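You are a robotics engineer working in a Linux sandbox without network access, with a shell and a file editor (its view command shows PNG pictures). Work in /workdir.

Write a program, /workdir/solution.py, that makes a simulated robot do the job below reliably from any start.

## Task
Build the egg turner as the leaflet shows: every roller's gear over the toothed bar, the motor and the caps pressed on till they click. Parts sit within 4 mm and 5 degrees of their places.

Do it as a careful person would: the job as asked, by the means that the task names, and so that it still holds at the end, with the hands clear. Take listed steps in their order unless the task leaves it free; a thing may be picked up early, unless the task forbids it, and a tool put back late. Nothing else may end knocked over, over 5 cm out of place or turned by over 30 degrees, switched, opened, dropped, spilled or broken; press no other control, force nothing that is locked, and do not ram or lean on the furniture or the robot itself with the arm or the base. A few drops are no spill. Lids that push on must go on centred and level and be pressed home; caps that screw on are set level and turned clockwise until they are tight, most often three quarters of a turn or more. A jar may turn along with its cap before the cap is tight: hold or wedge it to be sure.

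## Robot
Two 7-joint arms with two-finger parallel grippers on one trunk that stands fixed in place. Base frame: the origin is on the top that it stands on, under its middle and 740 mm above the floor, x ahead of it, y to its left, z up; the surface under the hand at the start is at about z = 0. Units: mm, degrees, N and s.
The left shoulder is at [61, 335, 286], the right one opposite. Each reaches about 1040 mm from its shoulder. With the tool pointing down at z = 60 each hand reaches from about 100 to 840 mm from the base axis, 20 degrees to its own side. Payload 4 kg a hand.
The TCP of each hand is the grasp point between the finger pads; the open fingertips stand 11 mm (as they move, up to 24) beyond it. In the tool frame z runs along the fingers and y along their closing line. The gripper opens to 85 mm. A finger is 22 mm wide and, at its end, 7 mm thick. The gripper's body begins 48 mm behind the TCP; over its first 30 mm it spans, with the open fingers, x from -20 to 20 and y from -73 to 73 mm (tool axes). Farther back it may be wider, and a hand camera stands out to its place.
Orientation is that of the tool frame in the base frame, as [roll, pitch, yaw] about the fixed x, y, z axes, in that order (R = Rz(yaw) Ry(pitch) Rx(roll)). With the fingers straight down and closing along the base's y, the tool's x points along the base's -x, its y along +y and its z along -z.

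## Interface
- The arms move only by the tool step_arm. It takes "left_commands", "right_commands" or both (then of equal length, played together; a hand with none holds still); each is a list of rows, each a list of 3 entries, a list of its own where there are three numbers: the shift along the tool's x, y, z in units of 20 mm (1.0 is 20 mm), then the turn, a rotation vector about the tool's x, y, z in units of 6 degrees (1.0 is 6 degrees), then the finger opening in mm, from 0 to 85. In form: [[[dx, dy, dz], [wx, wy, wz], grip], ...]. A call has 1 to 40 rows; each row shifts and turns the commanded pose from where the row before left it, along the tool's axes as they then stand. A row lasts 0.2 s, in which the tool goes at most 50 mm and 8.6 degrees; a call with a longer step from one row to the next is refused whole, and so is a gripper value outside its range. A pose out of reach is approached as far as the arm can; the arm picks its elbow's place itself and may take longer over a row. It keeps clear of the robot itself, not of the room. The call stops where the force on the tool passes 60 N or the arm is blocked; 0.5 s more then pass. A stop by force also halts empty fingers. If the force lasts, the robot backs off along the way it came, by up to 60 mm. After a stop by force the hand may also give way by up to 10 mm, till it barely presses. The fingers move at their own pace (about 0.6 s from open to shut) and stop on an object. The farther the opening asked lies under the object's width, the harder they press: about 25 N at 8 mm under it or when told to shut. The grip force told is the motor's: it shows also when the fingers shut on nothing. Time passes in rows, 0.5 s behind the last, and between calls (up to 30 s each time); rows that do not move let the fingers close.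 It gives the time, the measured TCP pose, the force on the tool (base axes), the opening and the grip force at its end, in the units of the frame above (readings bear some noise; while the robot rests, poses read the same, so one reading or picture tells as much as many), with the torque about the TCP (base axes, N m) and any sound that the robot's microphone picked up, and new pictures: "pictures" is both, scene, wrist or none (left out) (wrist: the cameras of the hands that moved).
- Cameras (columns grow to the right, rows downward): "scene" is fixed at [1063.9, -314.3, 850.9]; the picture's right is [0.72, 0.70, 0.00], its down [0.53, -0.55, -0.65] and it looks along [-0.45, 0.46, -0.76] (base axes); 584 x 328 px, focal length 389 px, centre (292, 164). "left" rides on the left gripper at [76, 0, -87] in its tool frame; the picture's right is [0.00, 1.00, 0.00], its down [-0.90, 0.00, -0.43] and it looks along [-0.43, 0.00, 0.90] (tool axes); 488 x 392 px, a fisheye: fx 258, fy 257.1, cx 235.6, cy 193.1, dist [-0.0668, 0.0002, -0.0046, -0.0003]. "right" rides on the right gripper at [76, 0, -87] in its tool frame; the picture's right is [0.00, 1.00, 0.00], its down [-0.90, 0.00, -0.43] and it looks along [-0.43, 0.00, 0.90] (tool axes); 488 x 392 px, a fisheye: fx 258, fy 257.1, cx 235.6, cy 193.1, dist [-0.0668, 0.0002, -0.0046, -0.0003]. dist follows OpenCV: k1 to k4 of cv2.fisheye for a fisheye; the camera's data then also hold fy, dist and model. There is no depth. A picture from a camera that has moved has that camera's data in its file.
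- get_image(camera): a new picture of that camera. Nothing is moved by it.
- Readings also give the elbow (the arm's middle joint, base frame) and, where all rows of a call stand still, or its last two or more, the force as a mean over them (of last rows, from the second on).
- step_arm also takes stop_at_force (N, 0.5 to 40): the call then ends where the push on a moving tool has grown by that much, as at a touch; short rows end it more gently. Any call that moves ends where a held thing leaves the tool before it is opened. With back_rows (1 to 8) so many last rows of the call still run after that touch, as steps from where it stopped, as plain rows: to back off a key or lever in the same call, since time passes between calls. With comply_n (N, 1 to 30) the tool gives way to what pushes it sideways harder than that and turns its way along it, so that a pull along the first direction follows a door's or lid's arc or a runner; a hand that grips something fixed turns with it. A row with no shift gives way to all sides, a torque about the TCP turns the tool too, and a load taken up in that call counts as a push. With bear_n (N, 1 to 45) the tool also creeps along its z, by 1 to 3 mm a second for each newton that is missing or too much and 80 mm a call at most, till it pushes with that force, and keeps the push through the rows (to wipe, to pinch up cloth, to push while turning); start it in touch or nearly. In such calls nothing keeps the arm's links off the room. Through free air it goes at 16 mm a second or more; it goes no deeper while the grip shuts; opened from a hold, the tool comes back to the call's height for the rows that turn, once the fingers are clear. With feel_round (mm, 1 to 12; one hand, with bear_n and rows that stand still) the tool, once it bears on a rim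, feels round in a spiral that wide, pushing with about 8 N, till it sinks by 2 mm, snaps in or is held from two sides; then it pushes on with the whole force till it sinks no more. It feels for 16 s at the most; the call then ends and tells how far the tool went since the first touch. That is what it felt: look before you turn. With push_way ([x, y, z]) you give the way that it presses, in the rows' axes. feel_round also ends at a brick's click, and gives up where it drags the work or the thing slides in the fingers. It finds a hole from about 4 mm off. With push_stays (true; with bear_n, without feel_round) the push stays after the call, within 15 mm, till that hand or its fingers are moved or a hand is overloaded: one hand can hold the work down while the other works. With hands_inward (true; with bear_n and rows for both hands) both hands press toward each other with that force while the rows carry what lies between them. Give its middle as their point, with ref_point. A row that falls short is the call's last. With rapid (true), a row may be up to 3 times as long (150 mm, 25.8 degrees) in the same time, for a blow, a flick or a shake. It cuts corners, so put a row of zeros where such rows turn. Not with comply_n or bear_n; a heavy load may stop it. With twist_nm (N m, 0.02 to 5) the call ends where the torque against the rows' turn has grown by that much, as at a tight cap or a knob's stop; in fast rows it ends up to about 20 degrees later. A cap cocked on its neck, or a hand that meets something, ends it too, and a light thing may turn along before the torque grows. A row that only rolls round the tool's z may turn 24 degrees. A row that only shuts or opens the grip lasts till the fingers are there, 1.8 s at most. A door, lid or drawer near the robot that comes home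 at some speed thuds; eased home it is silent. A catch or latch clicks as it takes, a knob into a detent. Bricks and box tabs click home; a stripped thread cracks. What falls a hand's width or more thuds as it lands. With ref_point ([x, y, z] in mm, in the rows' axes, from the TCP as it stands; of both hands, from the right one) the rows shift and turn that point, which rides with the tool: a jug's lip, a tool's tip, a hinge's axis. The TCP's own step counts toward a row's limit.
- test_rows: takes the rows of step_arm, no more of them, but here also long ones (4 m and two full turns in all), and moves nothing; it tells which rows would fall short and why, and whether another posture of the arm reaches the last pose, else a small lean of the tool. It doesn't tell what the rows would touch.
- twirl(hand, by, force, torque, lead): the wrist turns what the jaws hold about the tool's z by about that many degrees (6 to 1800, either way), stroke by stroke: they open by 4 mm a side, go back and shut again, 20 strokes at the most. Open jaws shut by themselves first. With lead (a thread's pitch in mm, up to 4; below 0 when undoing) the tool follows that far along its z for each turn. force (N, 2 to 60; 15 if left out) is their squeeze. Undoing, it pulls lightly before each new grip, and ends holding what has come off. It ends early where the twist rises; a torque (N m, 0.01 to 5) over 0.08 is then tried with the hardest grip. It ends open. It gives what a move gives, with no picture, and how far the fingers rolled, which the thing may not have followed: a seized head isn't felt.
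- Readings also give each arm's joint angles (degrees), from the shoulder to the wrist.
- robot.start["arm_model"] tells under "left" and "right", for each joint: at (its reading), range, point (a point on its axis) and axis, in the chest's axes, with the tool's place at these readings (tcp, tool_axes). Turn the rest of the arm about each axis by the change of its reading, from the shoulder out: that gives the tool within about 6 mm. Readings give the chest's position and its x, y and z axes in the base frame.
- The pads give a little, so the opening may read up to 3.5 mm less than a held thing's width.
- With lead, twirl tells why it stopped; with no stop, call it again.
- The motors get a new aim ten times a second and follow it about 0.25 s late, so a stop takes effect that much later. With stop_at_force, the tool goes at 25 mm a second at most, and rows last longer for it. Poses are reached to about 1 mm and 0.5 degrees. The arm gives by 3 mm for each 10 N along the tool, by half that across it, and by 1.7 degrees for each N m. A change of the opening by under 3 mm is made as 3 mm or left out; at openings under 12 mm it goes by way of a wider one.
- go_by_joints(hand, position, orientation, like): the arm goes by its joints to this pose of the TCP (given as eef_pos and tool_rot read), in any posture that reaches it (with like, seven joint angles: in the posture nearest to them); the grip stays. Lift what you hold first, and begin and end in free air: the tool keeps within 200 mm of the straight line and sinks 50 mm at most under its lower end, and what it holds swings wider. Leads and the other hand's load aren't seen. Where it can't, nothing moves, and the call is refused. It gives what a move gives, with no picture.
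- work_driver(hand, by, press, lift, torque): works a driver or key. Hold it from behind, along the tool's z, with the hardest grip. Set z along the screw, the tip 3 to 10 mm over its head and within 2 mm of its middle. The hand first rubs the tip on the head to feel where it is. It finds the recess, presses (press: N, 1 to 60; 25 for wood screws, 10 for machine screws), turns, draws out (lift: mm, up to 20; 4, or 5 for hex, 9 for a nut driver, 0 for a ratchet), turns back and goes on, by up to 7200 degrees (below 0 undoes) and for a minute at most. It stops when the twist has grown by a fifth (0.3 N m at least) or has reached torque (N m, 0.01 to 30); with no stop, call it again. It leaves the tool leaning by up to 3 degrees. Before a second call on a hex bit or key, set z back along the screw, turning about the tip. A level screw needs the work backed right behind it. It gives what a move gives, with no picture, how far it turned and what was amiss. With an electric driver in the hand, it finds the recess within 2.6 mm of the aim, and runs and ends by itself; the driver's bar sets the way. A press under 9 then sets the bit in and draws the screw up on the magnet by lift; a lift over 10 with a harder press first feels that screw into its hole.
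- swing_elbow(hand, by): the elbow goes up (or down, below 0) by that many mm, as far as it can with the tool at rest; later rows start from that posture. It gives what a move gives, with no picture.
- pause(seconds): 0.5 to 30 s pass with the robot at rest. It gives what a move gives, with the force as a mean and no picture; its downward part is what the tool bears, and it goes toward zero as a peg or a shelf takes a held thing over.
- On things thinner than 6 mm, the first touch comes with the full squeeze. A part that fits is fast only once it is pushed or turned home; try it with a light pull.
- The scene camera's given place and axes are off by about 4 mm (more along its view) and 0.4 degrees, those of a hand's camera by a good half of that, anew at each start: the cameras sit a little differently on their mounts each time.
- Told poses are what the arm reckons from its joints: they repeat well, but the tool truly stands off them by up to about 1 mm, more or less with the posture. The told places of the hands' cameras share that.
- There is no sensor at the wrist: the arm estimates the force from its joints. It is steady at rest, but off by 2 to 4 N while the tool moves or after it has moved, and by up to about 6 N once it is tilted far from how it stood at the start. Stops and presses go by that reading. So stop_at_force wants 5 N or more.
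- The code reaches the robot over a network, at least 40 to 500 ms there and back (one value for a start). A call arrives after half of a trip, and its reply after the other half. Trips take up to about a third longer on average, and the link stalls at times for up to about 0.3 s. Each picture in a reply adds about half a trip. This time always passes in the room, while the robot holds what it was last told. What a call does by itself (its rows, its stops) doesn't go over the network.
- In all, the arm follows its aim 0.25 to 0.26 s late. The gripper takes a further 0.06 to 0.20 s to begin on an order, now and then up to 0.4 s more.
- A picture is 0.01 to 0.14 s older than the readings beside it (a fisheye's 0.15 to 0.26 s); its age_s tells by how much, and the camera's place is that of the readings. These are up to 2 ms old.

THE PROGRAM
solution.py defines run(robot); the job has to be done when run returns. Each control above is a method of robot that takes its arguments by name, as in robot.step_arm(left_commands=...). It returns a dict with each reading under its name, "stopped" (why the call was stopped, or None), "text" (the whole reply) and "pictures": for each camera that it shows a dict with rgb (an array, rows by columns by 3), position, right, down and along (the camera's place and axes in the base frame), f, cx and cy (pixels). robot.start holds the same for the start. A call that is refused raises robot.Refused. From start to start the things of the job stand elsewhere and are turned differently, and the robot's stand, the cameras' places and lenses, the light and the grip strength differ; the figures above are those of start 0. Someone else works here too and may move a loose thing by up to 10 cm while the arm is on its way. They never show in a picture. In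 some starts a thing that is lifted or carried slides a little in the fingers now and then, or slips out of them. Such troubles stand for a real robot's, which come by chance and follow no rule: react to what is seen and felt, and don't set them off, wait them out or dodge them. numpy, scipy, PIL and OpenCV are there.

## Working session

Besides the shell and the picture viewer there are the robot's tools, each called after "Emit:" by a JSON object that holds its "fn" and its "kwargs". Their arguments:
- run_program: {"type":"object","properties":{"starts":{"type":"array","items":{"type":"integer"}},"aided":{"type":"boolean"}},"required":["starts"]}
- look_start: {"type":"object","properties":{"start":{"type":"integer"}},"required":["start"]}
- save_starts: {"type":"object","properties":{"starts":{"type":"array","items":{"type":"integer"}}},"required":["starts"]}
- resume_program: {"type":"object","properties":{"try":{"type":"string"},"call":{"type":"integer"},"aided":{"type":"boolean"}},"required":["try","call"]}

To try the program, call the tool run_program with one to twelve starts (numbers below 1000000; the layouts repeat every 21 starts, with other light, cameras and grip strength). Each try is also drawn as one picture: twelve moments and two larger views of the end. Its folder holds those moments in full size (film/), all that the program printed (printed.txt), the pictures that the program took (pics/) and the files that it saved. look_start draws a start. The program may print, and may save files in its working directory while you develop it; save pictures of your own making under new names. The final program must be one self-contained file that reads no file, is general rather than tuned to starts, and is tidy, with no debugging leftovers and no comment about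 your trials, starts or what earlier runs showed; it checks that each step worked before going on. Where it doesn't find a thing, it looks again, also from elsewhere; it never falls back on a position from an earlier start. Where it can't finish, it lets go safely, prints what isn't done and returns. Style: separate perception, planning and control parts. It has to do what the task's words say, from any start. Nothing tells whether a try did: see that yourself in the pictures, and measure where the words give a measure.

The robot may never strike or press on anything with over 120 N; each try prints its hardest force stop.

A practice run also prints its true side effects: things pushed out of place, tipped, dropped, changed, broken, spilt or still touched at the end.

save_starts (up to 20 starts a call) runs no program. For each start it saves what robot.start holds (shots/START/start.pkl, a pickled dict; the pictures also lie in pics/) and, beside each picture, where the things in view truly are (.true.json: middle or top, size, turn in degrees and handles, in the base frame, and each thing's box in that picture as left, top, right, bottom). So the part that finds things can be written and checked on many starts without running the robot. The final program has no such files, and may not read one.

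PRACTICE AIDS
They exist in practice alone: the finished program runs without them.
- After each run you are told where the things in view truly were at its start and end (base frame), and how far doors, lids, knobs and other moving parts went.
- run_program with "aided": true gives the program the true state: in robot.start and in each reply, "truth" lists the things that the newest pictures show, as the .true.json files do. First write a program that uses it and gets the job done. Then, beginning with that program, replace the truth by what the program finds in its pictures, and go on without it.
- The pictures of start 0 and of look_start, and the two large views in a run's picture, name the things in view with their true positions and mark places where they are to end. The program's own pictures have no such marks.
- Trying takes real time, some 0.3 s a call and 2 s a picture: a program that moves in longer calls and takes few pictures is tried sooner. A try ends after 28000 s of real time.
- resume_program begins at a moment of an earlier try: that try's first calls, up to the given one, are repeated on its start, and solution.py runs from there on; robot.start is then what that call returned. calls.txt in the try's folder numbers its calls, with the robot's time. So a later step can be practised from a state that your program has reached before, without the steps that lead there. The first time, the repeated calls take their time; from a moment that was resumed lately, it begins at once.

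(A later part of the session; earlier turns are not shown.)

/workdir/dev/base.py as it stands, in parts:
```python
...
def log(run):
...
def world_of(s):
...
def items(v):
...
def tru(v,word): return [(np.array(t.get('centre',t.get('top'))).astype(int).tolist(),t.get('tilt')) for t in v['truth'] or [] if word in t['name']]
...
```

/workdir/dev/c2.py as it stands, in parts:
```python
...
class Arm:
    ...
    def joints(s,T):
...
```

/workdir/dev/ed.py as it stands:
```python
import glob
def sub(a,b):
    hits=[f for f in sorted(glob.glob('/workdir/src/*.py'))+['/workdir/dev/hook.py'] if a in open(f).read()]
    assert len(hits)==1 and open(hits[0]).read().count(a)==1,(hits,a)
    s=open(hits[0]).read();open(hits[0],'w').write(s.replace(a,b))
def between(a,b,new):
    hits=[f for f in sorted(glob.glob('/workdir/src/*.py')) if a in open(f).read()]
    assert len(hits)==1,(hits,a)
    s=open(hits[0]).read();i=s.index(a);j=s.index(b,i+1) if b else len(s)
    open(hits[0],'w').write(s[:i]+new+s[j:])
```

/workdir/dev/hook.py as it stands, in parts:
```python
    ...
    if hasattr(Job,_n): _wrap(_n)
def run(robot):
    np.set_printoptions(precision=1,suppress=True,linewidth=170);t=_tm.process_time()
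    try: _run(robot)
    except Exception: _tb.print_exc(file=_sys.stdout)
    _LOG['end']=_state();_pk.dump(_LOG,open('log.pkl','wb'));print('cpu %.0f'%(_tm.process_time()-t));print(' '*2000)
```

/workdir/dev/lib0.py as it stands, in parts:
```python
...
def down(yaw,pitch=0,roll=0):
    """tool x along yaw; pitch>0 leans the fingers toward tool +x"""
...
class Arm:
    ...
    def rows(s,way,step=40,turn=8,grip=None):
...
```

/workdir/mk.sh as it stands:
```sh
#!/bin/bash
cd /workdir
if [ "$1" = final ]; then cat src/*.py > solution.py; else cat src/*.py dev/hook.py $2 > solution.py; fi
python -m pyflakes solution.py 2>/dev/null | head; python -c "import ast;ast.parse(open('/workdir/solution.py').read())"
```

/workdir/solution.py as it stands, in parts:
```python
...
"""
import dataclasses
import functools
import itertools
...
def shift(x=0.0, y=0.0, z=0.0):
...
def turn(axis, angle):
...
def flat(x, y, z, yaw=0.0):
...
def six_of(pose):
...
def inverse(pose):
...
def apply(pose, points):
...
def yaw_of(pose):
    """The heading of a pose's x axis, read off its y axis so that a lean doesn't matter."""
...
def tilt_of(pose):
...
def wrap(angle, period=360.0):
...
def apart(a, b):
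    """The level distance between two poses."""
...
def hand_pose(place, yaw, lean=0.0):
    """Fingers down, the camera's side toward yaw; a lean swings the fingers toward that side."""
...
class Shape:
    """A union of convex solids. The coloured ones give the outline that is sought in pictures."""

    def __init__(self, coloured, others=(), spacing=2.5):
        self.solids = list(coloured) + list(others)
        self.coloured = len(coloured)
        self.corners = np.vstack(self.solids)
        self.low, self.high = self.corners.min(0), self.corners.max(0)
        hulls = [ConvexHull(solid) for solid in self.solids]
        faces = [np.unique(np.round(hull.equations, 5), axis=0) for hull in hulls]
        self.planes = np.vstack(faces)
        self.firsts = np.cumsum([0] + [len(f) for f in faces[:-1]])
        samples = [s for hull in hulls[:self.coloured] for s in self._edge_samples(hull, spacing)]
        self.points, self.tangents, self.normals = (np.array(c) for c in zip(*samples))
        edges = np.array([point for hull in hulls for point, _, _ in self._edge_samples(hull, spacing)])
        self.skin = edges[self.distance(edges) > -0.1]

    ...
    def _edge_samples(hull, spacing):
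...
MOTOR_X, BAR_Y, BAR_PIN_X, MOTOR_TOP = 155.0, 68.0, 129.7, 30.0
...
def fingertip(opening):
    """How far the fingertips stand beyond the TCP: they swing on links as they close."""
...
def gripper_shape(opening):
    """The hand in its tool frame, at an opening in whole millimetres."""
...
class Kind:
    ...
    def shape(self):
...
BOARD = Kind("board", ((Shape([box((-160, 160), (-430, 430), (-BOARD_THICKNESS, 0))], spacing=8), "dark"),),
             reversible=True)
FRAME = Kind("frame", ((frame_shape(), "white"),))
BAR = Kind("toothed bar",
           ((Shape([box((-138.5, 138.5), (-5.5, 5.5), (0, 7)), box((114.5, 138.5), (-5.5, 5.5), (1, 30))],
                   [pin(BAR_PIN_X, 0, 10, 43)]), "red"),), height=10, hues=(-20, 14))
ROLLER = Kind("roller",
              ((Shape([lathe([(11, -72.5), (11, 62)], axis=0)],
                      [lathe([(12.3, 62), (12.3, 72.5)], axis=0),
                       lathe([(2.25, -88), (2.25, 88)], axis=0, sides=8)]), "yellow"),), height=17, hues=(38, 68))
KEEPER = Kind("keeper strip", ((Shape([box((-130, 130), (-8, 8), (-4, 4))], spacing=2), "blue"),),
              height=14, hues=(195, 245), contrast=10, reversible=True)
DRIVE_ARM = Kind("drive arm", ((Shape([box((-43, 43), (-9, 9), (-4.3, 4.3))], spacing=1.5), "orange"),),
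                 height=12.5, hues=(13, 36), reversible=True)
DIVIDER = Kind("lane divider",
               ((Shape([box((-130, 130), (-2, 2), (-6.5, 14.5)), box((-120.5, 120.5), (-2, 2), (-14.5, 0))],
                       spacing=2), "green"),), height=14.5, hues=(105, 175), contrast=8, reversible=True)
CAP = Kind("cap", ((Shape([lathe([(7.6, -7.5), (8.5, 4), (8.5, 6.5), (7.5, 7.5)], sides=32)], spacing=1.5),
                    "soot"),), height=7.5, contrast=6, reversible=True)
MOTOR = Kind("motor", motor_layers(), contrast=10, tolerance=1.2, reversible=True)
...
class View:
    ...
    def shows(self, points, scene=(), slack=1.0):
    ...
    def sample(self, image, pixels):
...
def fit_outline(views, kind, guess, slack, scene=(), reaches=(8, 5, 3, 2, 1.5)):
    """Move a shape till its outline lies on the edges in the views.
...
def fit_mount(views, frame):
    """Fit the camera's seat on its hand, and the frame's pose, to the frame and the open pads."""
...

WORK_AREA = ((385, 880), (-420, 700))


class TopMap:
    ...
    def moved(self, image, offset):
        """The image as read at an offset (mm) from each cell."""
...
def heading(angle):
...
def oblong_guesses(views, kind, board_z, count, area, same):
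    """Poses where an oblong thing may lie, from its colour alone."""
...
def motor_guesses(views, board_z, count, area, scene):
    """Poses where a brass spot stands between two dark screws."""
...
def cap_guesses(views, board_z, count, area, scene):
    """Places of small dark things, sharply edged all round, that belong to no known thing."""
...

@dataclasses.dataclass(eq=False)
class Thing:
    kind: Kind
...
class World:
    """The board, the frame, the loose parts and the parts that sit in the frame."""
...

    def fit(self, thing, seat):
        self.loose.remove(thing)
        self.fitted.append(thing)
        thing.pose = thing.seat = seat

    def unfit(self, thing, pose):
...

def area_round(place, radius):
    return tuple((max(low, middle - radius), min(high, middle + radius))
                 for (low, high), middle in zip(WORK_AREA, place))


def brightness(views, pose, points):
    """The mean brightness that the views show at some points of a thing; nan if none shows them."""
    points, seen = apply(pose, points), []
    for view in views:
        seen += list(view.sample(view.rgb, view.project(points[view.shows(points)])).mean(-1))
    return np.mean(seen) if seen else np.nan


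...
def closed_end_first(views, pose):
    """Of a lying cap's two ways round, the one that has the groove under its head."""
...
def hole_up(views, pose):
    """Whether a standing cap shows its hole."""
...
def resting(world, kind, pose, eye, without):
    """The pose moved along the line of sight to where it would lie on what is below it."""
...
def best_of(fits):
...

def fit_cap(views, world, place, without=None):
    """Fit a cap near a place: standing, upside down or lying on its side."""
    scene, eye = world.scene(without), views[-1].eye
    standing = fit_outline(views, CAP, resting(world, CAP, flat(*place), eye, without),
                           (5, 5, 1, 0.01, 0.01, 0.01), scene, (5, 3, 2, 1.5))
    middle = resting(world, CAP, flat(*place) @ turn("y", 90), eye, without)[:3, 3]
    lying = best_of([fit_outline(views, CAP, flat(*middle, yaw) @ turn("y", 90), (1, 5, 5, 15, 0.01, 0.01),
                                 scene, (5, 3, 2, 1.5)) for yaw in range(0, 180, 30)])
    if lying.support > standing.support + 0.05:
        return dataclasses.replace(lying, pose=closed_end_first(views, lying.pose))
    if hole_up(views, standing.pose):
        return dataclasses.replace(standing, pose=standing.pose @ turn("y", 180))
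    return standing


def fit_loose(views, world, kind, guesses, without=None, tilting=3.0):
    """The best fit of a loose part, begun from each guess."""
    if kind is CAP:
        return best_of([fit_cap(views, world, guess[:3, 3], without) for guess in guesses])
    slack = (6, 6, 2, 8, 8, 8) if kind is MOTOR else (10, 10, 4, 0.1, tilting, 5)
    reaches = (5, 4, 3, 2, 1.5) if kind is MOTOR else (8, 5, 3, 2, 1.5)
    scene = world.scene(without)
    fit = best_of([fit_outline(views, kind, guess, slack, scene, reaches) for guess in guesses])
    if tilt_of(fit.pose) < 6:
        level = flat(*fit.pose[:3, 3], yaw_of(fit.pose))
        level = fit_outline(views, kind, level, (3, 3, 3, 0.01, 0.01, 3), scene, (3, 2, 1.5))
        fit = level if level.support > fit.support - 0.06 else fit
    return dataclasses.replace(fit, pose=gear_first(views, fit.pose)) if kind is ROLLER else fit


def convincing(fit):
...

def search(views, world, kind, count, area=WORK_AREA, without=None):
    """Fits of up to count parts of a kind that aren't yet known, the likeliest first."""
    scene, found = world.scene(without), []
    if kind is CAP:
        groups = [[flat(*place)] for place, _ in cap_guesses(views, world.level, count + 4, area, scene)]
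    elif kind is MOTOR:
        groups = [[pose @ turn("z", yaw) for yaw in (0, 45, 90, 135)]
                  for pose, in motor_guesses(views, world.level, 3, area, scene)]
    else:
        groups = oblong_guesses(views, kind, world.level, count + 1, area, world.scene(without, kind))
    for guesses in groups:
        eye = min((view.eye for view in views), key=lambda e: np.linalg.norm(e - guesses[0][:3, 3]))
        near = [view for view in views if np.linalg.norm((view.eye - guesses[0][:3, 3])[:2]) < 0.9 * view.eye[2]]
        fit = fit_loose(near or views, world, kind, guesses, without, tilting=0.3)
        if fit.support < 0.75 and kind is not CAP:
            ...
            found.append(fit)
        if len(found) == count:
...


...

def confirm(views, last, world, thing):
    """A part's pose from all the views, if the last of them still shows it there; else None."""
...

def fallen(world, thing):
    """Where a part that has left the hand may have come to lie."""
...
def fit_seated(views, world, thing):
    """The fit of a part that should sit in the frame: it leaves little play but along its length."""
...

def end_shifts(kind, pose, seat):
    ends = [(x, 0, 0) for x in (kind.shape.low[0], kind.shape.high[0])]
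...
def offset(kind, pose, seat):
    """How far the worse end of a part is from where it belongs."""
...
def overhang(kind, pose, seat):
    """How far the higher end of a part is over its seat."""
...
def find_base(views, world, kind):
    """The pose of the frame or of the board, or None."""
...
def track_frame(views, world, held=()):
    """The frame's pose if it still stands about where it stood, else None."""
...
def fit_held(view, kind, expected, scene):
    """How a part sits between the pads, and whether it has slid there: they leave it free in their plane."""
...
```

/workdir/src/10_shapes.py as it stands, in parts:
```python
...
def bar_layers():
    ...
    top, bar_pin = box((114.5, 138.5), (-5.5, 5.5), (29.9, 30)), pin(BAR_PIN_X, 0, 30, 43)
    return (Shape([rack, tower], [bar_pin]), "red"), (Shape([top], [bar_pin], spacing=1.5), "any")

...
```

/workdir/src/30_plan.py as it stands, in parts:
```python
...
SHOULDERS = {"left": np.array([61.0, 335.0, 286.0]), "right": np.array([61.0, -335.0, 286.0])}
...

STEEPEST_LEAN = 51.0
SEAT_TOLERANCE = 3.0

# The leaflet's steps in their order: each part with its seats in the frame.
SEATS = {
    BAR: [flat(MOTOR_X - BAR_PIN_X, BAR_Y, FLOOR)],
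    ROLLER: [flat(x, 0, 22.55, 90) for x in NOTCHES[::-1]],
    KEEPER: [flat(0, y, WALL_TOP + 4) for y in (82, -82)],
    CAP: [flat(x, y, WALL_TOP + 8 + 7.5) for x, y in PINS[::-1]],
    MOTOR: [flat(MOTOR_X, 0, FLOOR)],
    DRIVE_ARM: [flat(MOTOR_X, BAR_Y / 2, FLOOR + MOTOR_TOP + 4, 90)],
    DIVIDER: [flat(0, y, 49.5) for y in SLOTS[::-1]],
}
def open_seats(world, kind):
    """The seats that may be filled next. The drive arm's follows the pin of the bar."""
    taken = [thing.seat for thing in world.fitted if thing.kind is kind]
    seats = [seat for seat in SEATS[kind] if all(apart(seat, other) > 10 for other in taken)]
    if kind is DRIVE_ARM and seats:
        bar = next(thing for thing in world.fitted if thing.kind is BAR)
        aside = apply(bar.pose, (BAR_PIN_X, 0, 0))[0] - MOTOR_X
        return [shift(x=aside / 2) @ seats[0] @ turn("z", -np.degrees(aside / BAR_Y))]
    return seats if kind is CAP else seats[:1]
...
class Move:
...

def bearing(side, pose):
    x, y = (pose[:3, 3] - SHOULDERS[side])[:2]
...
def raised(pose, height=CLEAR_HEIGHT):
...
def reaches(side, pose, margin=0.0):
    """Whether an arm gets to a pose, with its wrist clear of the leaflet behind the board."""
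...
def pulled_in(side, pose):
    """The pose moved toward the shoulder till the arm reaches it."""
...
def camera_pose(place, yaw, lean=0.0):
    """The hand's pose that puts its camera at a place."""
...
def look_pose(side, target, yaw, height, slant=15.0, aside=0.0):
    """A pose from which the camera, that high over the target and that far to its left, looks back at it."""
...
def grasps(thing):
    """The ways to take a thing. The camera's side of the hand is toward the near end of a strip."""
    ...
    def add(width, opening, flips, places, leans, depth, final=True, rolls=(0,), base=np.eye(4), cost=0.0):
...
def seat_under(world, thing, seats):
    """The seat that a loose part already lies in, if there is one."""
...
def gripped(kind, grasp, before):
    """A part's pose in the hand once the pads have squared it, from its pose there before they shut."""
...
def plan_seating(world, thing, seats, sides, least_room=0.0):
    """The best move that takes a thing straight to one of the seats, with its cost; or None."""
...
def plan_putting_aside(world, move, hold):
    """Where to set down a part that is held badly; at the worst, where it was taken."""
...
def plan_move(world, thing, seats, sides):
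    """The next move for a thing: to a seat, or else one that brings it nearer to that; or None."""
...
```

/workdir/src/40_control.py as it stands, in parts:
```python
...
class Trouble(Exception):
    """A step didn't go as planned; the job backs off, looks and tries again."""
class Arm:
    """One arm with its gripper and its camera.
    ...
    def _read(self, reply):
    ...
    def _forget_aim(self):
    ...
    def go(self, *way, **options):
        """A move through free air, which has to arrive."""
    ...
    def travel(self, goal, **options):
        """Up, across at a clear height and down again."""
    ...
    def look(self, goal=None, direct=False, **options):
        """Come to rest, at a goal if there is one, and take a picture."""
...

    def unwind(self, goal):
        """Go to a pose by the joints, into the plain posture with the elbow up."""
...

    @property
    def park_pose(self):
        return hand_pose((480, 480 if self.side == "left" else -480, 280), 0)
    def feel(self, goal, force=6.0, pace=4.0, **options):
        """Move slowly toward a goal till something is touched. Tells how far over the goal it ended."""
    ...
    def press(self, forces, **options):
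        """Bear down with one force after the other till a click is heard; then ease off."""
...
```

```bash
cd /workdir/dev; cat > e.py <<'E'
from ed import *
sub('''    """A union of convex solids. The coloured ones give the outline that is sought in pictures."""

    def __init__(self, coloured, others=(), spacing=2.5):''','''    """A union of convex solids. The coloured ones give the outline that is sought in pictures."""

    def __init__(self, coloured, others=(), spacing=2.5, ends_only=False):''')
sub('''        samples = [s for hull in hulls[:self.coloured] for s in self._edge_samples(hull, spacing)]
''','''        samples = [sample for hull in hulls[:self.coloured] for sample in self._edge_samples(hull, spacing)
                   if not ends_only or abs(sample[1][0]) < 0.5]
''')
sub('''    return (Shape([rack, tower], [bar_pin]), "red"), (Shape([top], [bar_pin], spacing=1.5), "any")''',
'''    return (Shape([rack, tower], [bar_pin]), "red"), (Shape([top], [bar_pin], 1.0, ends_only=True), "any")''')
sub('import dataclasses\n','import contextlib\nimport dataclasses\n')

# ---- area beyond the leaflet, cap heights, best candidates first
sub('''    def fit(self, thing, seat):''','''    def area(self, place=None, radius=np.inf):
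        """The x and y spans in which parts may lie, or their share near a place."""
        spans = np.array(WORK_AREA, float)
        if self.board is not None:
            spans[0] = self.board[0, 3] + np.array(BOARD_SURROUNDS)
        if place is not None:
            spans = np.clip(np.add.outer(place[:2], (-radius, radius)), spans[:, :1], spans[:, 1:])
        return spans

    def fit(self, thing, seat):''')
sub('''WORK_AREA = ((385, 880), (-420, 700))
''','''WORK_AREA = ((385, 880), (-420, 700))
BOARD_SURROUNDS = (-180, 215)   # along x from the board's middle: from the leaflet to past the table's edge
''')
between('def area_round(','def brightness(','')
between('def fit_cap(','def fit_loose(','''def fit_cap(views, world, place, without=None):
    """Fit a cap near a place: standing, upside down or lying, on each level that it may rest on there."""
    scene, eye, fits = world.scene(without), views[-1].eye, []
    sight = (place - eye) / (place[2] - eye[2])
    ring = [place[:2] + radius * heading(angle) for radius in (3, 8) for angle in range(0, 360, 60)]
    grounds = np.sort(world.ground(ring, without))
    for ground in grounds[np.diff(grounds, prepend=-np.inf) > 3]:
        upright, flat_out = (place + sight * (ground + rise - place[2]) for rise in (CAP.height, 8.3))
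        standing = fit_outline(views, CAP, flat(*upright), (5, 5, 1, 0.01, 0.01, 0.01), scene, (5, 3, 2, 1.5))
        fits.append(dataclasses.replace(standing, support=standing.support + 0.05))
        fits += [fit_outline(views, CAP, flat(*flat_out, yaw) @ turn("y", 90), (1, 5, 5, 15, 0.01, 0.01),
                             scene, (5, 3, 2, 1.5)) for yaw in range(0, 180, 30)]
    fit = max(fits, key=lambda fit: fit.support * min(1.0, fit.seen / 20))
    if tilt_of(fit.pose) > 45:
        return dataclasses.replace(fit, pose=closed_end_first(views, fit.pose))
    return dataclasses.replace(fit, pose=fit.pose @ turn("y", 180 * hole_up(views, fit.pose)))


''')
between('def search(','def confirm(','''def search(views, world, kind, count, area, without=None):
    """Fits of up to count parts of a kind that aren't yet known, the best first."""
    scene, fits, found = world.scene(without), [], []
    if kind is CAP:
        groups = [[flat(*place)] for place, _ in cap_guesses(views, world.level, count + 3, area, scene)]
    elif kind is MOTOR:
        groups = [[pose @ turn("z", yaw) for yaw in (0, 45, 90, 135)]
                  for pose, in motor_guesses(views, world.level, 3, area, scene)]
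    else:
        groups = oblong_guesses(views, kind, world.level, count + 1, area, world.scene(without, kind))
    for guesses in groups:
        eye = min((view.eye for view in views), key=lambda e: np.linalg.norm(e - guesses[0][:3, 3]))
        near = [view for view in views if np.linalg.norm((view.eye - guesses[0][:3, 3])[:2]) < 0.9 * view.eye[2]]
        fit = fit_loose(near or views, world, kind, guesses, without, tilting=0.3)
        if fit.support < 0.75 and kind is not CAP:
            lowered = [resting(world, kind, guess, eye, without) for guess in guesses]
            fit = best_of([fit, fit_loose(near or views, world, kind, lowered, without)])
        fits.append(fit)
    for fit in sorted(filter(convincing, fits), key=lambda fit: -fit.score):
        others = [pose for _, pose in world.scene(without, kind)] + [other.pose for other in found]
        if all(np.linalg.norm(fit.pose[:3, 3] - pose[:3, 3]) > 12 for pose in others):
            found.append(fit)
    return found[:count]


def refind(views, world, thing):
    """A loose part's fit where it was last seen, or near there; None if the views don't show it."""
    fit = fit_loose(views, world, thing.kind, [thing.pose], thing)
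    if fit.support > 0.7 and fit.ends >= 0.4 and convincing(fit):
        return fit
    area = world.area(thing.pose[:3, 3], 130 + thing.kind.shape.high[0])
    fit = best_of([fit] + search(views, world, thing.kind, 1, area, thing))
    return fit if convincing(fit) else None


''')
sub('''def end_shifts(''','''def sits(world, thing, fit):
    """Whether a fit shows a part in its seat."""
    return convincing(fit) and offset(thing.kind, fit.pose, world.frame @ thing.seat) < SEAT_TOLERANCE


def slid_along(world, thing, fit):
    """A fitted part's pose in the frame, with the shift along the frame that a fit shows."""
    return shift(x=(inverse(world.frame) @ fit.pose)[0, 3] - thing.seat[0, 3]) @ thing.seat


def end_shifts(''')
sub('''STEEPEST_LEAN = 51.0
SEAT_TOLERANCE = 3.0
''','''STEEPEST_LEAN = 51.0
''')
sub('''@dataclasses.dataclass(eq=False)
class Thing:''','''SEAT_TOLERANCE = 3.0


@dataclasses.dataclass(eq=False)
class Thing:''')
sub('''def bearing(side, pose):''','''def nearer_side(pose):
    return min(SHOULDERS, key=lambda side: np.linalg.norm(pose[:3, 3] - SHOULDERS[side]))


def bearing(side, pose):''')
sub('''        bar = next(thing for thing in world.fitted if thing.kind is BAR)
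        aside = apply(bar.pose, (BAR_PIN_X, 0, 0))[0] - MOTOR_X
''','''        aside = apply(world.in_frame(BAR)[0].pose, (BAR_PIN_X, 0, 0))[0] - MOTOR_X
''')
sub('''    taken = [thing.seat for thing in world.fitted if thing.kind is kind]
    seats = [seat for seat in SEATS[kind] if all(apart(seat, other) > 10 for other in taken)]
''','''    seats = [seat for seat in SEATS[kind] if all(apart(seat, thing.seat) > 10 for thing in world.in_frame(kind))]
''')
sub('''    def fit(self, thing, seat):''','''    def spare(self, kind):
        return [thing for thing in self.loose if thing.kind is kind]

    def in_frame(self, kind):
        return [thing for thing in self.fitted if thing.kind is kind]

    def fit(self, thing, seat):''')
sub("FLOOR + MOTOR_TOP + 4, 90)]","FLOOR + MOTOR_TOP + 4.6, 90)]")
sub("[flat(0, y, 49.5) for y","[flat(0, y, 50.4) for y")
# ---- control
between('    def unwind(self, goal):','    @property\n    def park_pose','''    def unwind(self):
        """Go aside by the joints, into the plain posture with the elbow up; failing that, by rows."""
        goal = self.park_pose
        sign, outward = (-1 if self.side == "left" else 1), bearing(self.side, goal)
        like = [sign * outward, 25, 0, 90, 0, 65, sign * wrap(yaw_of(goal) - outward)]
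        orientation = Rotation.from_matrix(goal[:3, :3]).as_euler("xyz", degrees=True)
        self.go(raised(self.pose, 230))
        try:
            self._read(self.robot.go_by_joints(hand=self.side, position=goal[:3, 3].tolist(),
                                               orientation=orientation.tolist(), like=like))
            self._forget_aim()
        except self.robot.Refused:
            self.travel(goal)

''')
E
python e.py; cat > ../src/50_job.py <<'E'


# ======================================================================================
# The job
# ======================================================================================

SURVEY = {"right": (-200, 40), "left": (480, 260)}      # where along y each hand looks over the table
VANTAGES = ((610, 0, 380), (660, -90, 300), (560, 90, 300))     # x, shift along y and height, in turn
KIT = ((BAR, 1), (ROLLER, 6), (KEEPER, 2), (DIVIDER, 2), (DRIVE_ARM, 1), (MOTOR, 1), (CAP, 4))
# How high over its seat a part is still free of it.
ENTRY = {BAR: 10, ROLLER: 28, KEEPER: 22, CAP: 14, MOTOR: 12, DRIVE_ARM: 18, DIVIDER: 23}
TRIES = (0.0, 0.8, -0.8)        # how far a part is shifted along its length at each try to seat it
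TROUBLES_PER_STEP, MOVES_PER_STEP = 12, 40


class Job:
    """Works through the leaflet's steps with one arm at a time, while the other waits aside."""

    def __init__(self, robot):
        self.arms = {side: Arm(robot, side) for side in SHOULDERS}
        self.world, self.active = World(), self.arms["right"]
        self.vantages = itertools.cycle(VANTAGES)
        self.task = None                # the move under way, once its part is in the hand
        self.taken = self.hold = None   # that part's pose in the hand: as it was gripped, and as last seen
        self.slid = False               # whether it has slid there
        self.misses = 0                 # how often it has failed to go into its seat

    @property
    def held(self):
        return self.task and self.task.thing

    # ---- Arms -------------------------------------------------------------------------

    def use(self, side):
        """Give one arm the work space, after the other has left it."""
        arm = self.arms[side]
        if self.active is not arm:
            self.active.travel(self.active.park_pose)
        self.active = arm
        if abs(arm.joints[2]) > 70 and self.held is None:
            arm.unwind()
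        return arm

    def sides(self):
        """What it costs to use each arm."""
        return {side: 0.0 if arm is self.active else 1.5 for side, arm in self.arms.items()}

    # ---- Looking ----------------------------------------------------------------------

    def look_over(self, side, vantage):
        """One hand's views of its half of the table."""
        arm, (x, along, height) = self.use(side), vantage
        return [arm.look(pulled_in(side, camera_pose((x, y + along, height), 0, 12)), grip=85) for y in SURVEY[side]]

    def get_ready(self):
        """Bring both arms into a plain posture, and find the cameras' seats and the kit."""
        for arm in self.arms.values():
            arm.unwind()
        vantage, views = next(self.vantages), []
        for side in SURVEY:
            own = self.look_over(side, vantage)
            self.calibrate(views + own)
            for view in own:
                view.mount = self.active.mount
            views += own
        self.take_stock(views)
        return True

    def calibrate(self, views):
        """Find how the camera sits on the active hand, from close views of the frame."""
        arm, frame = self.active, find_base(views, self.world, FRAME)
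        if frame is None:
            raise Trouble("the frame isn't in sight")
        middle = frame[:3, 3] + (0, 0, 120)
        poses = [hand_pose(middle, yaw) for yaw in (-60, 20, 100)] + [camera_pose(middle + (-100, 0, 130), 0, 35)]
        close = [arm.look(pulled_in(arm.side, pose)) for pose in poses]
        mount, frame = fit_mount(close, frame)
        if not all(convincing(fit_outline([view], FRAME, frame, np.full(6, 0.3), (), (2,))) for view in close):
            raise Trouble("the views of the frame don't agree")
        arm.mount, self.world.frame = mount, frame

    def take_stock(self, views):
        """Find the frame, the board and all loose parts anew."""
        world = self.world
        world.loose = []
        for kind in (FRAME, BOARD):
            pose = find_base(views, world, kind)
            if pose is None:
                raise Trouble(f"the {kind.name} isn't in sight")
            setattr(world, kind.name, pose)
        for kind, count in KIT:
            count -= len(world.in_frame(kind))
            if count:
                world.loose += [Thing(kind, fit.pose) for fit in search(views, world, kind, count, world.area())]

    def survey(self):
        """Look over the whole table again, each time from other places."""
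        vantage, sides = next(self.vantages), self.sides()
        self.take_stock([view for side in sorted(sides, key=sides.get) for view in self.look_over(side, vantage)])

    def examine(self, thing, side, yaw):
        """Look closely at a loose part, and follow it if it has been moved."""
        arm, small = self.use(side), thing.kind in (CAP, MOTOR)
        for _ in range(3):
            target = thing.pose[:3, 3]
            stations = ((150, 30, 25), (160, 0, -25)) if small else ((230, 20, 55), (210, 15, -55))
            views = [arm.look(look_pose(side, target, yaw, *station), grip=85) for station in stations]
            fit = refind(views, self.world, thing)
            if fit is None:
                views.append(arm.look(look_pose(side, target, bearing(side, thing.pose), 300, 10)))
                fit = refind(views, self.world, thing)
            if fit is None:
                break
            thing.pose = fit.pose
            if np.linalg.norm(fit.pose[:3, 3] - target) < 25:
                return views
        self.world.loose.remove(thing)
        raise Trouble(f"a {thing.kind.name} isn't where it was")

    def watch_frame(self, view):
        """Bring the frame's pose up to date, with a wider look if it has been moved."""
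        arm, world = self.active, self.world
        held = [] if self.held is None else [(self.held.kind.shape, view.hand @ self.hold)]
        pose = track_frame([view], world, held)
        if pose is not None:
            world.frame = pose
            return
        above = camera_pose(world.frame[:3, 3] + (50, 0, 340), 0, 5)
        pose = find_base([arm.look(pulled_in(arm.side, above))], world, FRAME)
        if pose is not None:
            world.frame = pose
        raise Trouble("the frame isn't where it was")

    def watch_held(self, view):
        """Bring the held part's pose in the hand up to date."""
        fit, slid = fit_held(view, self.held.kind, self.taken, self.world.scene())
        note("held", fit, "SLID" * slid, six_of(inverse(self.taken) @ fit.pose))
        if fit.support < 0.4:
            raise Trouble(f"the {self.held.kind.name} isn't in the hand as it was")
        self.hold = fit.pose
        if slid:
            self.taken, self.slid = fit.pose, True

    def side_views(self, target):
        """Look at a point of the frame from one side and then from the other; yields the views so far."""
        arm, yaw, views = self.active, yaw_of(self.active.pose), []
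        inward = np.sign(target[:2] @ heading(yaw - yaw_of(self.world.frame) - 90) + 1e-6)
        for station in ((200, 20, 60 * inward), (190, 5, -15 * inward)):
            views.append(arm.look(look_pose(arm.side, apply(self.world.frame, target), yaw, *station), grip=85))
            self.watch_frame(views[-1])
            yield views

    def check(self, thing):
        """Look whether a part sits in its seat; if it doesn't, it counts as loose again."""
        world = self.world
        for views in self.side_views(thing.pose[:3, 3]):
            fit = fit_seated(views, world, thing)
            note("check " + thing.kind.name, fit, six_of(inverse(world.frame @ thing.seat) @ fit.pose))
            if fit.score > 0.85 and sits(world, thing, fit):
                thing.pose = slid_along(world, thing, fit)
                return
        world.unfit(thing, fit.pose)
        raise Trouble(f"a {thing.kind.name} doesn't sit in its place")

    def review(self, *kinds):
        """Look whether all parts of some kinds still sit in their seats."""
        *_, views = self.side_views(np.array([30.0, 0.0, 80.0]))
        for thing in [thing for kind in kinds for thing in self.world.in_frame(kind)]:
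            note("review " + thing.kind.name, f := fit_seated(views, self.world, thing), six_of(inverse(self.world.frame @ thing.seat) @ f.pose))
            if not sits(self.world, thing, fit_seated(views, self.world, thing)):
                self.check(thing)

    # ---- Handling ---------------------------------------------------------------------

    def choose(self, things, seats):
        """Choose the next of some loose parts and look at it. One that has been handled comes first."""
        plans = [plan for thing in things for plan in [plan_seating(self.world, thing, seats, self.sides())] if plan]
        if plans and not things[-1].disturbed:
            move = min(plans, key=lambda plan: plan[0])[1]
        else:
            move = plan_move(self.world, things[-1], seats, self.sides())
        if move:
            return move.thing, self.examine(move.thing, move.side, yaw_of(move.thing.pose @ move.grasp.hold))
        side = nearer_side(things[-1].pose)
        return things[-1], self.examine(things[-1], side, bearing(side, things[-1].pose))

    def plan(self, thing, seats, views):
        """Plan a part's move; the hand that is to make it takes its own look first."""
        side = self.active.side
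        move = plan_move(self.world, thing, seats, self.sides())
        if move and move.side != side:
            views = self.examine(thing, move.side, yaw_of(thing.pose @ move.grasp.hold))
            move = plan_move(self.world, thing, seats, {move.side: 0.0, side: 50.0})
        if move is None:
            self.world.loose.remove(thing)
            raise Trouble(f"there is no way to take the {thing.kind.name}")
        return move, views

    def grip(self, hand, grasp, name):
        """Bring the open fingers down round a part and shut them. Tells the hand's pose as they began to shut."""
        arm = self.active
        if arm.feel(hand) > 2.5:
            raise Trouble(f"the fingers met something over the {name}")
        before = arm.pose
        arm.move(grip=0, still=1)
        if not grasp.width - 4.5 < arm.opening < grasp.width + 3:
            arm.move(grip=max(grasp.opening, arm.opening + 6), still=1)
            raise Trouble(f"the fingers didn't shut on the {name}")
        return before

    def pick(self, move, views):
        """Look once more from just over the part, take it and lift it."""
        arm, thing, grasp = self.use(move.side), move.thing, move.grasp
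        top = apply(thing.pose, thing.kind.shape.corners)[:, 2].max()
        hand = thing.pose @ grasp.hold
        rise = top + 8 - apply(hand, gripper_shape(int(grasp.opening)).corners)[:, 2].min()
        view = arm.look(shift(z=rise) @ hand, grip=grasp.opening)
        pose = confirm(views, view, self.world, thing)
        if pose is None:
            raise Trouble(f"the {thing.kind.name} has been moved")
        thing.pose, hand = pose, pose @ grasp.hold
        arm.move(shift(z=rise - 3) @ hand)
        before = self.grip(hand, grasp, thing.kind.name)
        self.task, self.slid, self.misses = move, False, 0
        self.taken = self.hold = gripped(thing.kind, grasp, inverse(before) @ thing.pose)
        self.world.loose.remove(thing)
        arm.go(shift(z=20) @ arm.pose, pace=7)

    def let_go(self, opening):
        """Open a little and draw the fingers straight up."""
        arm, thing, self.task = self.active, self.held, None
        thing.pose, thing.disturbed = arm.pose @ self.hold, True
        self.world.loose.append(thing)
        arm.move(grip=opening, still=1)
        arm.move(shift(z=25) @ arm.pose, pace=8)

    def set_down(self, goal):
        arm, thing, hand = self.active, self.held, goal @ inverse(self.hold)
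        arm.travel(shift(z=20) @ hand)
        arm.feel(hand, pace=2.5)
        self.let_go(self.task.grasp.opening)
        if thing.kind is CAP and tilt_of(thing.pose) < 45:
            thing.pose = flat(*thing.pose[:2, 3], self.world.level + CAP.height)

    def line_up(self, goal):
        """Hold the part over a place in the frame and look at both, till they agree."""
        arm, kind = self.active, self.held.kind
        lift = shift(z=68 - apply(goal, kind.shape.corners)[:, 2].min())
        for direct in (False, True, True):
            hand = self.world.frame @ goal @ inverse(self.hold)
            if not reaches(arm.side, hand, margin=8):
                self.misses = len(TRIES)
                raise Trouble(f"the {kind.name} can't be brought to its place as it is held")
            view = arm.look(lift @ hand, direct)
            self.watch_held(view)
            self.watch_frame(view)
            if offset(kind, view.hand @ self.hold, lift @ self.world.frame @ goal) < 3:
                break

    def lower(self, goal):
        """Bring the held part down into its seat. Tells how high over that it came to rest.

        The bar comes down clear of the rear wall, and then lets that wall guide it into its channel.
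        A part that has slid in the fingers is known less well, so the hand feels deeper for its seat.
        """
        arm, kind = self.active, self.held.kind
        first, last = (shift(y=-2.5), shift(y=0.5)) if kind is BAR else (np.eye(4), np.eye(4))
        self.line_up(first @ goal)
        goal, beyond = goal @ shift(x=TRIES[self.misses]), 5.0 if self.slid else 0.5
        over, hand = (self.world.frame @ step @ goal @ inverse(self.hold) for step in (first, last))
        arm.go(shift(z=ENTRY[kind] + 2) @ over, shift(z=ENTRY[kind]) @ hand, still=1, pace=5, stop_at_force=10)
        gap = arm.feel(shift(z=-beyond) @ hand, pace=2.5) - beyond
        note("down " + kind.name, (arm.pose - hand)[:3, 3], arm.force, arm.reply["stopped"] is not None)
        return gap

    def press_home(self, thing):
        """Press a cap or the motor with the fingertips. Tells whether it has clicked or is down."""
        arm, clicks = self.active, self.active.clicks
        opening, top = (20, MOTOR_TOP) if thing.kind is MOTOR else (0, CAP.shape.high[2])
        place = apply(self.world.frame @ thing.seat, (0, 0, top + fingertip(opening)))
        hand = hand_pose(place, yaw_of(arm.pose))
        arm.go(shift(z=30) @ hand)
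        arm.go(shift(z=14) @ hand, grip=opening, still=5)
        arm.feel(shift(z=-3) @ hand)
        note("touch", arm.pose[2, 3] - place[2])
        arm.press((25, 35, 45))
        gap = arm.pose[2, 3] - place[2]
        note("pushed", gap, arm.clicks - clicks, arm.force)
        arm.move(shift(z=25) @ arm.pose, pace=8)
        return arm.clicks > clicks or abs(gap) < 1.5

    def insert(self):
        """Put the held part into its seat, and press it on if it is to click."""
        arm, move, world = self.active, self.task, self.world
        thing, clicks = move.thing, arm.clicks
        gap = self.lower(move.goal)
        if thing.kind in (CAP, MOTOR):
            if gap > 5.5:
                arm.press((10,), feel_round=3)
            if arm.clicks == clicks:
                arm.press((14, 20, 26))
            gap = (arm.pose @ self.hold - world.frame @ move.goal)[2, 3]
            note("pressed", arm.clicks - clicks, gap, arm.force)
        elif gap < 3.5:
            fit, _ = fit_held(arm.look(), thing.kind, self.hold, world.scene())
            gap = overhang(thing.kind, arm.pose @ fit.pose, world.frame @ move.goal) if convincing(fit) else gap
            note("gap", gap, fit)
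        clicked = arm.clicks > clicks and thing.kind in (CAP, MOTOR)
        if gap > 4 and not clicked:
            raise Trouble(f"the {thing.kind.name} didn't go down into its place")
        self.let_go(arm.opening + (4 if thing.kind is ROLLER else 8))
        self.finish(thing, move.seat, clicked)

    def finish(self, thing, seat, clicked):
        """Count a part as fitted once it has clicked or is seen in its seat; press it if it has yet to click."""
        self.world.fit(thing, seat)
        if not clicked:
            self.check(thing)
            if thing.kind in (CAP, MOTOR) and not self.press_home(thing):
                self.world.unfit(thing, self.world.frame @ thing.pose)
                raise Trouble(f"the {thing.kind.name} didn't click")

    def centre_bar(self):
        """Find the bar's pin, and slide the bar back by its tower if the rollers have shifted it."""
        world, bar = self.world, self.world.in_frame(BAR)[0]
        tower = apply(bar.seat, (BAR_PIN_X, 0, 20))
        arm = self.use(nearer_side(world.frame @ shift(*tower)))
        *_, views = self.side_views(tower)
        fit = fit_slider(views, world, bar)
        note("bar", fit, slid_along(world, bar, fit)[0, 3] - bar.seat[0, 3])
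        if convincing(fit):
            bar.pose = slid_along(world, bar, fit)
        if apart(bar.pose, bar.seat) < 2.5:
            return True
        grasp = next(grasp for grasp in grasps(bar) if reaches(arm.side, world.frame @ bar.pose @ grasp.hold))
        hand = world.frame @ bar.pose @ grasp.hold
        arm.travel(shift(z=45) @ hand, grip=grasp.width + 9)
        self.grip(hand, grasp, BAR.name)
        arm.feel(shift(*(world.frame @ (bar.seat - bar.pose))[:3, 3]) @ arm.pose, pace=1)
        arm.move(grip=grasp.width + 9, still=1)
        arm.move(shift(z=45) @ arm.pose, pace=8)
        bar.pose = bar.seat
        return False

    def recover(self):
        """After a trouble: get the hand clear, and find out whether it still holds its part."""
        arm, move = self.active, self.task
        if move:
            self.misses += 1
            if arm.opening < max(move.grasp.width - 4.5, 1.5):
                self.let_go(move.grasp.opening)
                move.thing.pose = fallen(self.world, move.thing)
        arm.move(shift(z=15) @ arm.pose, pace=5)
        arm.move(raised(arm.pose))

    def retire(self):
        """Put down what is still held, and take the hand clear of the work."""
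        with contextlib.suppress(Trouble):
            if self.task:
                self.set_down(plan_putting_aside(self.world, self.task, self.hold))
        with contextlib.suppress(Trouble):
            if self.task:
                self.active.feel(shift(z=-200) @ self.active.pose)
                self.let_go(self.task.grasp.opening)
            self.active.travel(self.active.park_pose)

    # ---- Steps ------------------------------------------------------------------------

    def advance(self, kind):
        """Bring one part of a kind into a seat, or nearer to that. Tells whether all of them sit."""
        world, seats = self.world, open_seats(self.world, kind)
        if not seats:
            if kind in (ROLLER, KEEPER):
                self.review(kind)
            return True
        if self.task is None:
            if not world.spare(kind):
                self.survey()
            if not world.spare(kind):
                raise Trouble(f"no {kind.name} is in sight")
            thing, views = self.choose(world.spare(kind), seats)
            seat = seat_under(world, thing, seats)
            if seat is not None:
                self.finish(thing, seat, clicked=False)
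                return False
            self.pick(*self.plan(thing, seats, views))
        if self.task.seat is None:
            self.set_down(self.task.goal)
        elif self.misses < len(TRIES):
            self.insert()
        else:
            self.set_down(plan_putting_aside(world, self.task, self.hold))
        return False

    def conclude(self):
        """See to the last two kinds of parts, which nothing holds down. Tells whether they sit."""
        if not (self.advance(DRIVE_ARM) and self.advance(DIVIDER)):
            return False
        self.review(DRIVE_ARM, DIVIDER)
        return True

    def persist(self, action, *arguments):
        """Repeat an action till it tells that it is done, backing off after each trouble."""
        troubles = 0
        for _ in range(MOVES_PER_STEP):
            try:
                if action(*arguments):
                    return
            except Trouble as trouble:
                print(f"Trouble: {trouble}.")
                self.recover()
                troubles += 1
                if troubles == TROUBLES_PER_STEP:
                    break
        raise Trouble("a step has failed too often")

    def run(self):
        try:
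            self.persist(self.get_ready)
            for kind in (BAR, ROLLER, KEEPER, CAP, MOTOR):
                self.persist(self.advance, kind)
            self.persist(self.centre_bar)
            self.persist(self.conclude)
            print("The egg turner is built.")
        except Trouble as trouble:
            missing = [(len(seats) - len(self.world.in_frame(kind)), kind.name) for kind, seats in SEATS.items()]
            print(f"Not done, as {trouble}. Still to be fitted:",
                  ", ".join(f"{count} x {name}" for count, name in missing if count) or "nothing")
        finally:
            self.retire()


def run(robot):
    Job(robot).run()
E
cat > e.py <<'E'
from ed import *
sub('''def sits(world''','''def fit_slider(views, world, thing):
    """The fit of a part that can only have slid along its length."""
    guesses = [world.frame @ thing.pose @ shift(x=x) for x in (0, -5, 5)]
    return best_of([fit_outline(views, thing.kind, guess, (4, 0.5, 0.3, 0.01, 0.01, 0.2), world.scene(thing),
                                (4, 2, 1.5)) for guess in guesses])


def sits(world''')
s=open('/workdir/dev/hook.py').read()
s=s.replace("def run(robot):","""def note(*a):
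    print('  '+' '.join('%.2f/%.2f/%d'%(x.support,x.ends,x.seen) if isinstance(x,Fit) else '%.1f'%x if isinstance(x,float) else str(x) for x in a))
def run(robot):""")
open('/workdir/dev/hook.py','w').write(s)
E
python e.py; cd ..; sed -i 's/^if \[ "\$1" = final \]; then cat src\/\*.py > solution.py;/if [ "$1" = final ]; then cat src\/*.py | grep -v "^ *note(" > solution.py;/' mk.sh; ./mk.sh; cat mk.sh; tail -c 300 src/40_control.py; tail -c 200 src/30_plan.py
```

```text
#!/bin/bash
cd /workdir
if [ "$1" = final ]; then cat src/*.py | grep -v "^ *note(" > solution.py; else cat src/*.py dev/hook.py $2 > solution.py; fi
python -m pyflakes solution.py 2>/dev/null | head; python -c "import ast;ast.parse(open('/workdir/solution.py').read())"
ed = self.move(still=8, bear_n=force, push_way=(-self.pose[2, :3]).tolist(), **options)
            if stopped or self.clicks > clicks:
                break
        self._forget_aim()
        self.move(shift(z=max(0.0, self.force[2] - 3) / STIFFNESS) @ self.pose, pace=5)
        self._forget_aim()
   for least_room in (0.3, -2.5):
        move = direct(least_room) or plan_setting_down(world, thing, sides, attitudes, least_room, useful)
        if move:
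            return move
    return None
```

```bash
cd /workdir/dev; cat > t.py <<'E'
from base import *
import sys
for st in map(int,sys.argv[1:]):
    L=log('012_start%d'%st);V=L['views'];t0=time.time()
    w=world_of(V[12]['state']);w.loose=[t for t in w.loose if t.kind is not CAP]
    vs=[]
    for i in (0,1,6,7):
        v=V[i]['view'];v.mount=[x for x in V[12:] if x['side']==V[i]['side']][0]['mount'] if any(x['side']==V[i]['side'] for x in V[12:]) else v.mount;vs.append(v)
    T=tru(V[1],'cap');fs=search(vs,w,CAP,4,w.area())
    def err(f,T): 
        c,tl=min(T,key=lambda t:np.linalg.norm(np.array(t[0])-f.pose[:3,3]));return '%.0f(%.2f%s)'%(np.linalg.norm(np.array(c)-f.pose[:3,3]),f.support,'' if abs(min(tl,180-tl)-min(tilt_of(f.pose),180-tilt_of(f.pose)))<30 else ' TILT')
    out=[err(f,T) for f in fs];t1=time.time()-t0;ex=[]
    for i,v in enumerate(V[:-2]):
        if v['who'][0]=='examine' and V[i+1]['who'][0]=='examine' and V[i-1]['who'][0]!='examine':
            w=world_of(v['state']);caps=w.spare(CAP)
            if len(w.in_frame(KEEPER))==2 and len(w.in_frame(CAP))<4 and caps:
                th=min(caps,key=lambda t:np.linalg.norm(t.pose[:2,3]-v['view'].eye[:2]))
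                f=refind([v['view'],V[i+1]['view']],w,th);ex.append(err(f,tru(v,'cap')) if f else 'none')
    i=[i for i,v in enumerate(V) if v['who'][:2]==['check','build']][-1];w=world_of(V[i]['state'])
    f=fit_slider([x['view'] for x in V[i-1:i+1] if x['who']==V[i]['who']],w,w.fitted[0])
    print(st,out,'%.0fs'%t1,ex,'bar %.2f %.1f'%(f.support,f.pose[1,3]),tru(V[i],'bar')[0][0][1])
E
(python t.py 0 1 2 3 & python t.py 4 5 10 13; wait) 2>&1 | cut -c1-260
```

```text
4 ['1(0.94)', '1(0.94)', '1(0.85)', '1(0.72)'] 13s ['1(0.87)', '1(0.98)', '1(0.79)', '1(1.01)'] bar 0.64 174.8 175
5 ['1(1.05)', '1(0.94)', '1(0.90)', '1(0.88)'] 13s ['2(0.93)', '1(0.97)', '1(0.93)', '1(0.97)'] bar 0.84 126.2 126
10 ['1(1.05)', '1(1.05)', '1(1.04)', '0(0.99)'] 11s ['2(0.70)', '1(1.05)', '1(0.93)', '0(0.94)', '1(1.05)', '0(0.87)'] bar 0.69 174.1 175
13 ['2(1.05)', '1(1.04)', '2(1.02)', '1(1.00)'] 14s ['1(0.85)', '1(1.00)', '1(1.05)', '1(1.05)'] bar 0.87 176.5 177
0 ['1(1.00)', '0(0.95)', '1(0.82)', '1(0.80)'] 13s ['0(0.94)', '1(0.93)', '1(0.84)', '1(0.96)', '1(1.01)', '1(0.91)', '1(0.94)', '1(0.95)'] bar 0.79 175.3 176
1 ['1(1.05)', '1(1.05)', '1(1.05)', '1(1.05)'] 15s ['1(0.95)', '1(0.96)', '0(0.80)', '1(0.75)'] bar 0.64 174.7 176
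2 ['1(1.00)', '2(0.99)', '2(0.97)', '1(0.95)'] 11s ['1(0.84)', '1(0.96)', '2(0.80)', '1(0.96)', '1(0.97)', '1(1.02)'] bar 0.88 176.2 176
3 ['0(1.05)', '1(0.99)', '1(0.98)', '0(0.91)'] 12s ['none', '2(1.04)', 'none', '0(0.95)', '1(1.04)'] bar 0.76 124.5 126
```

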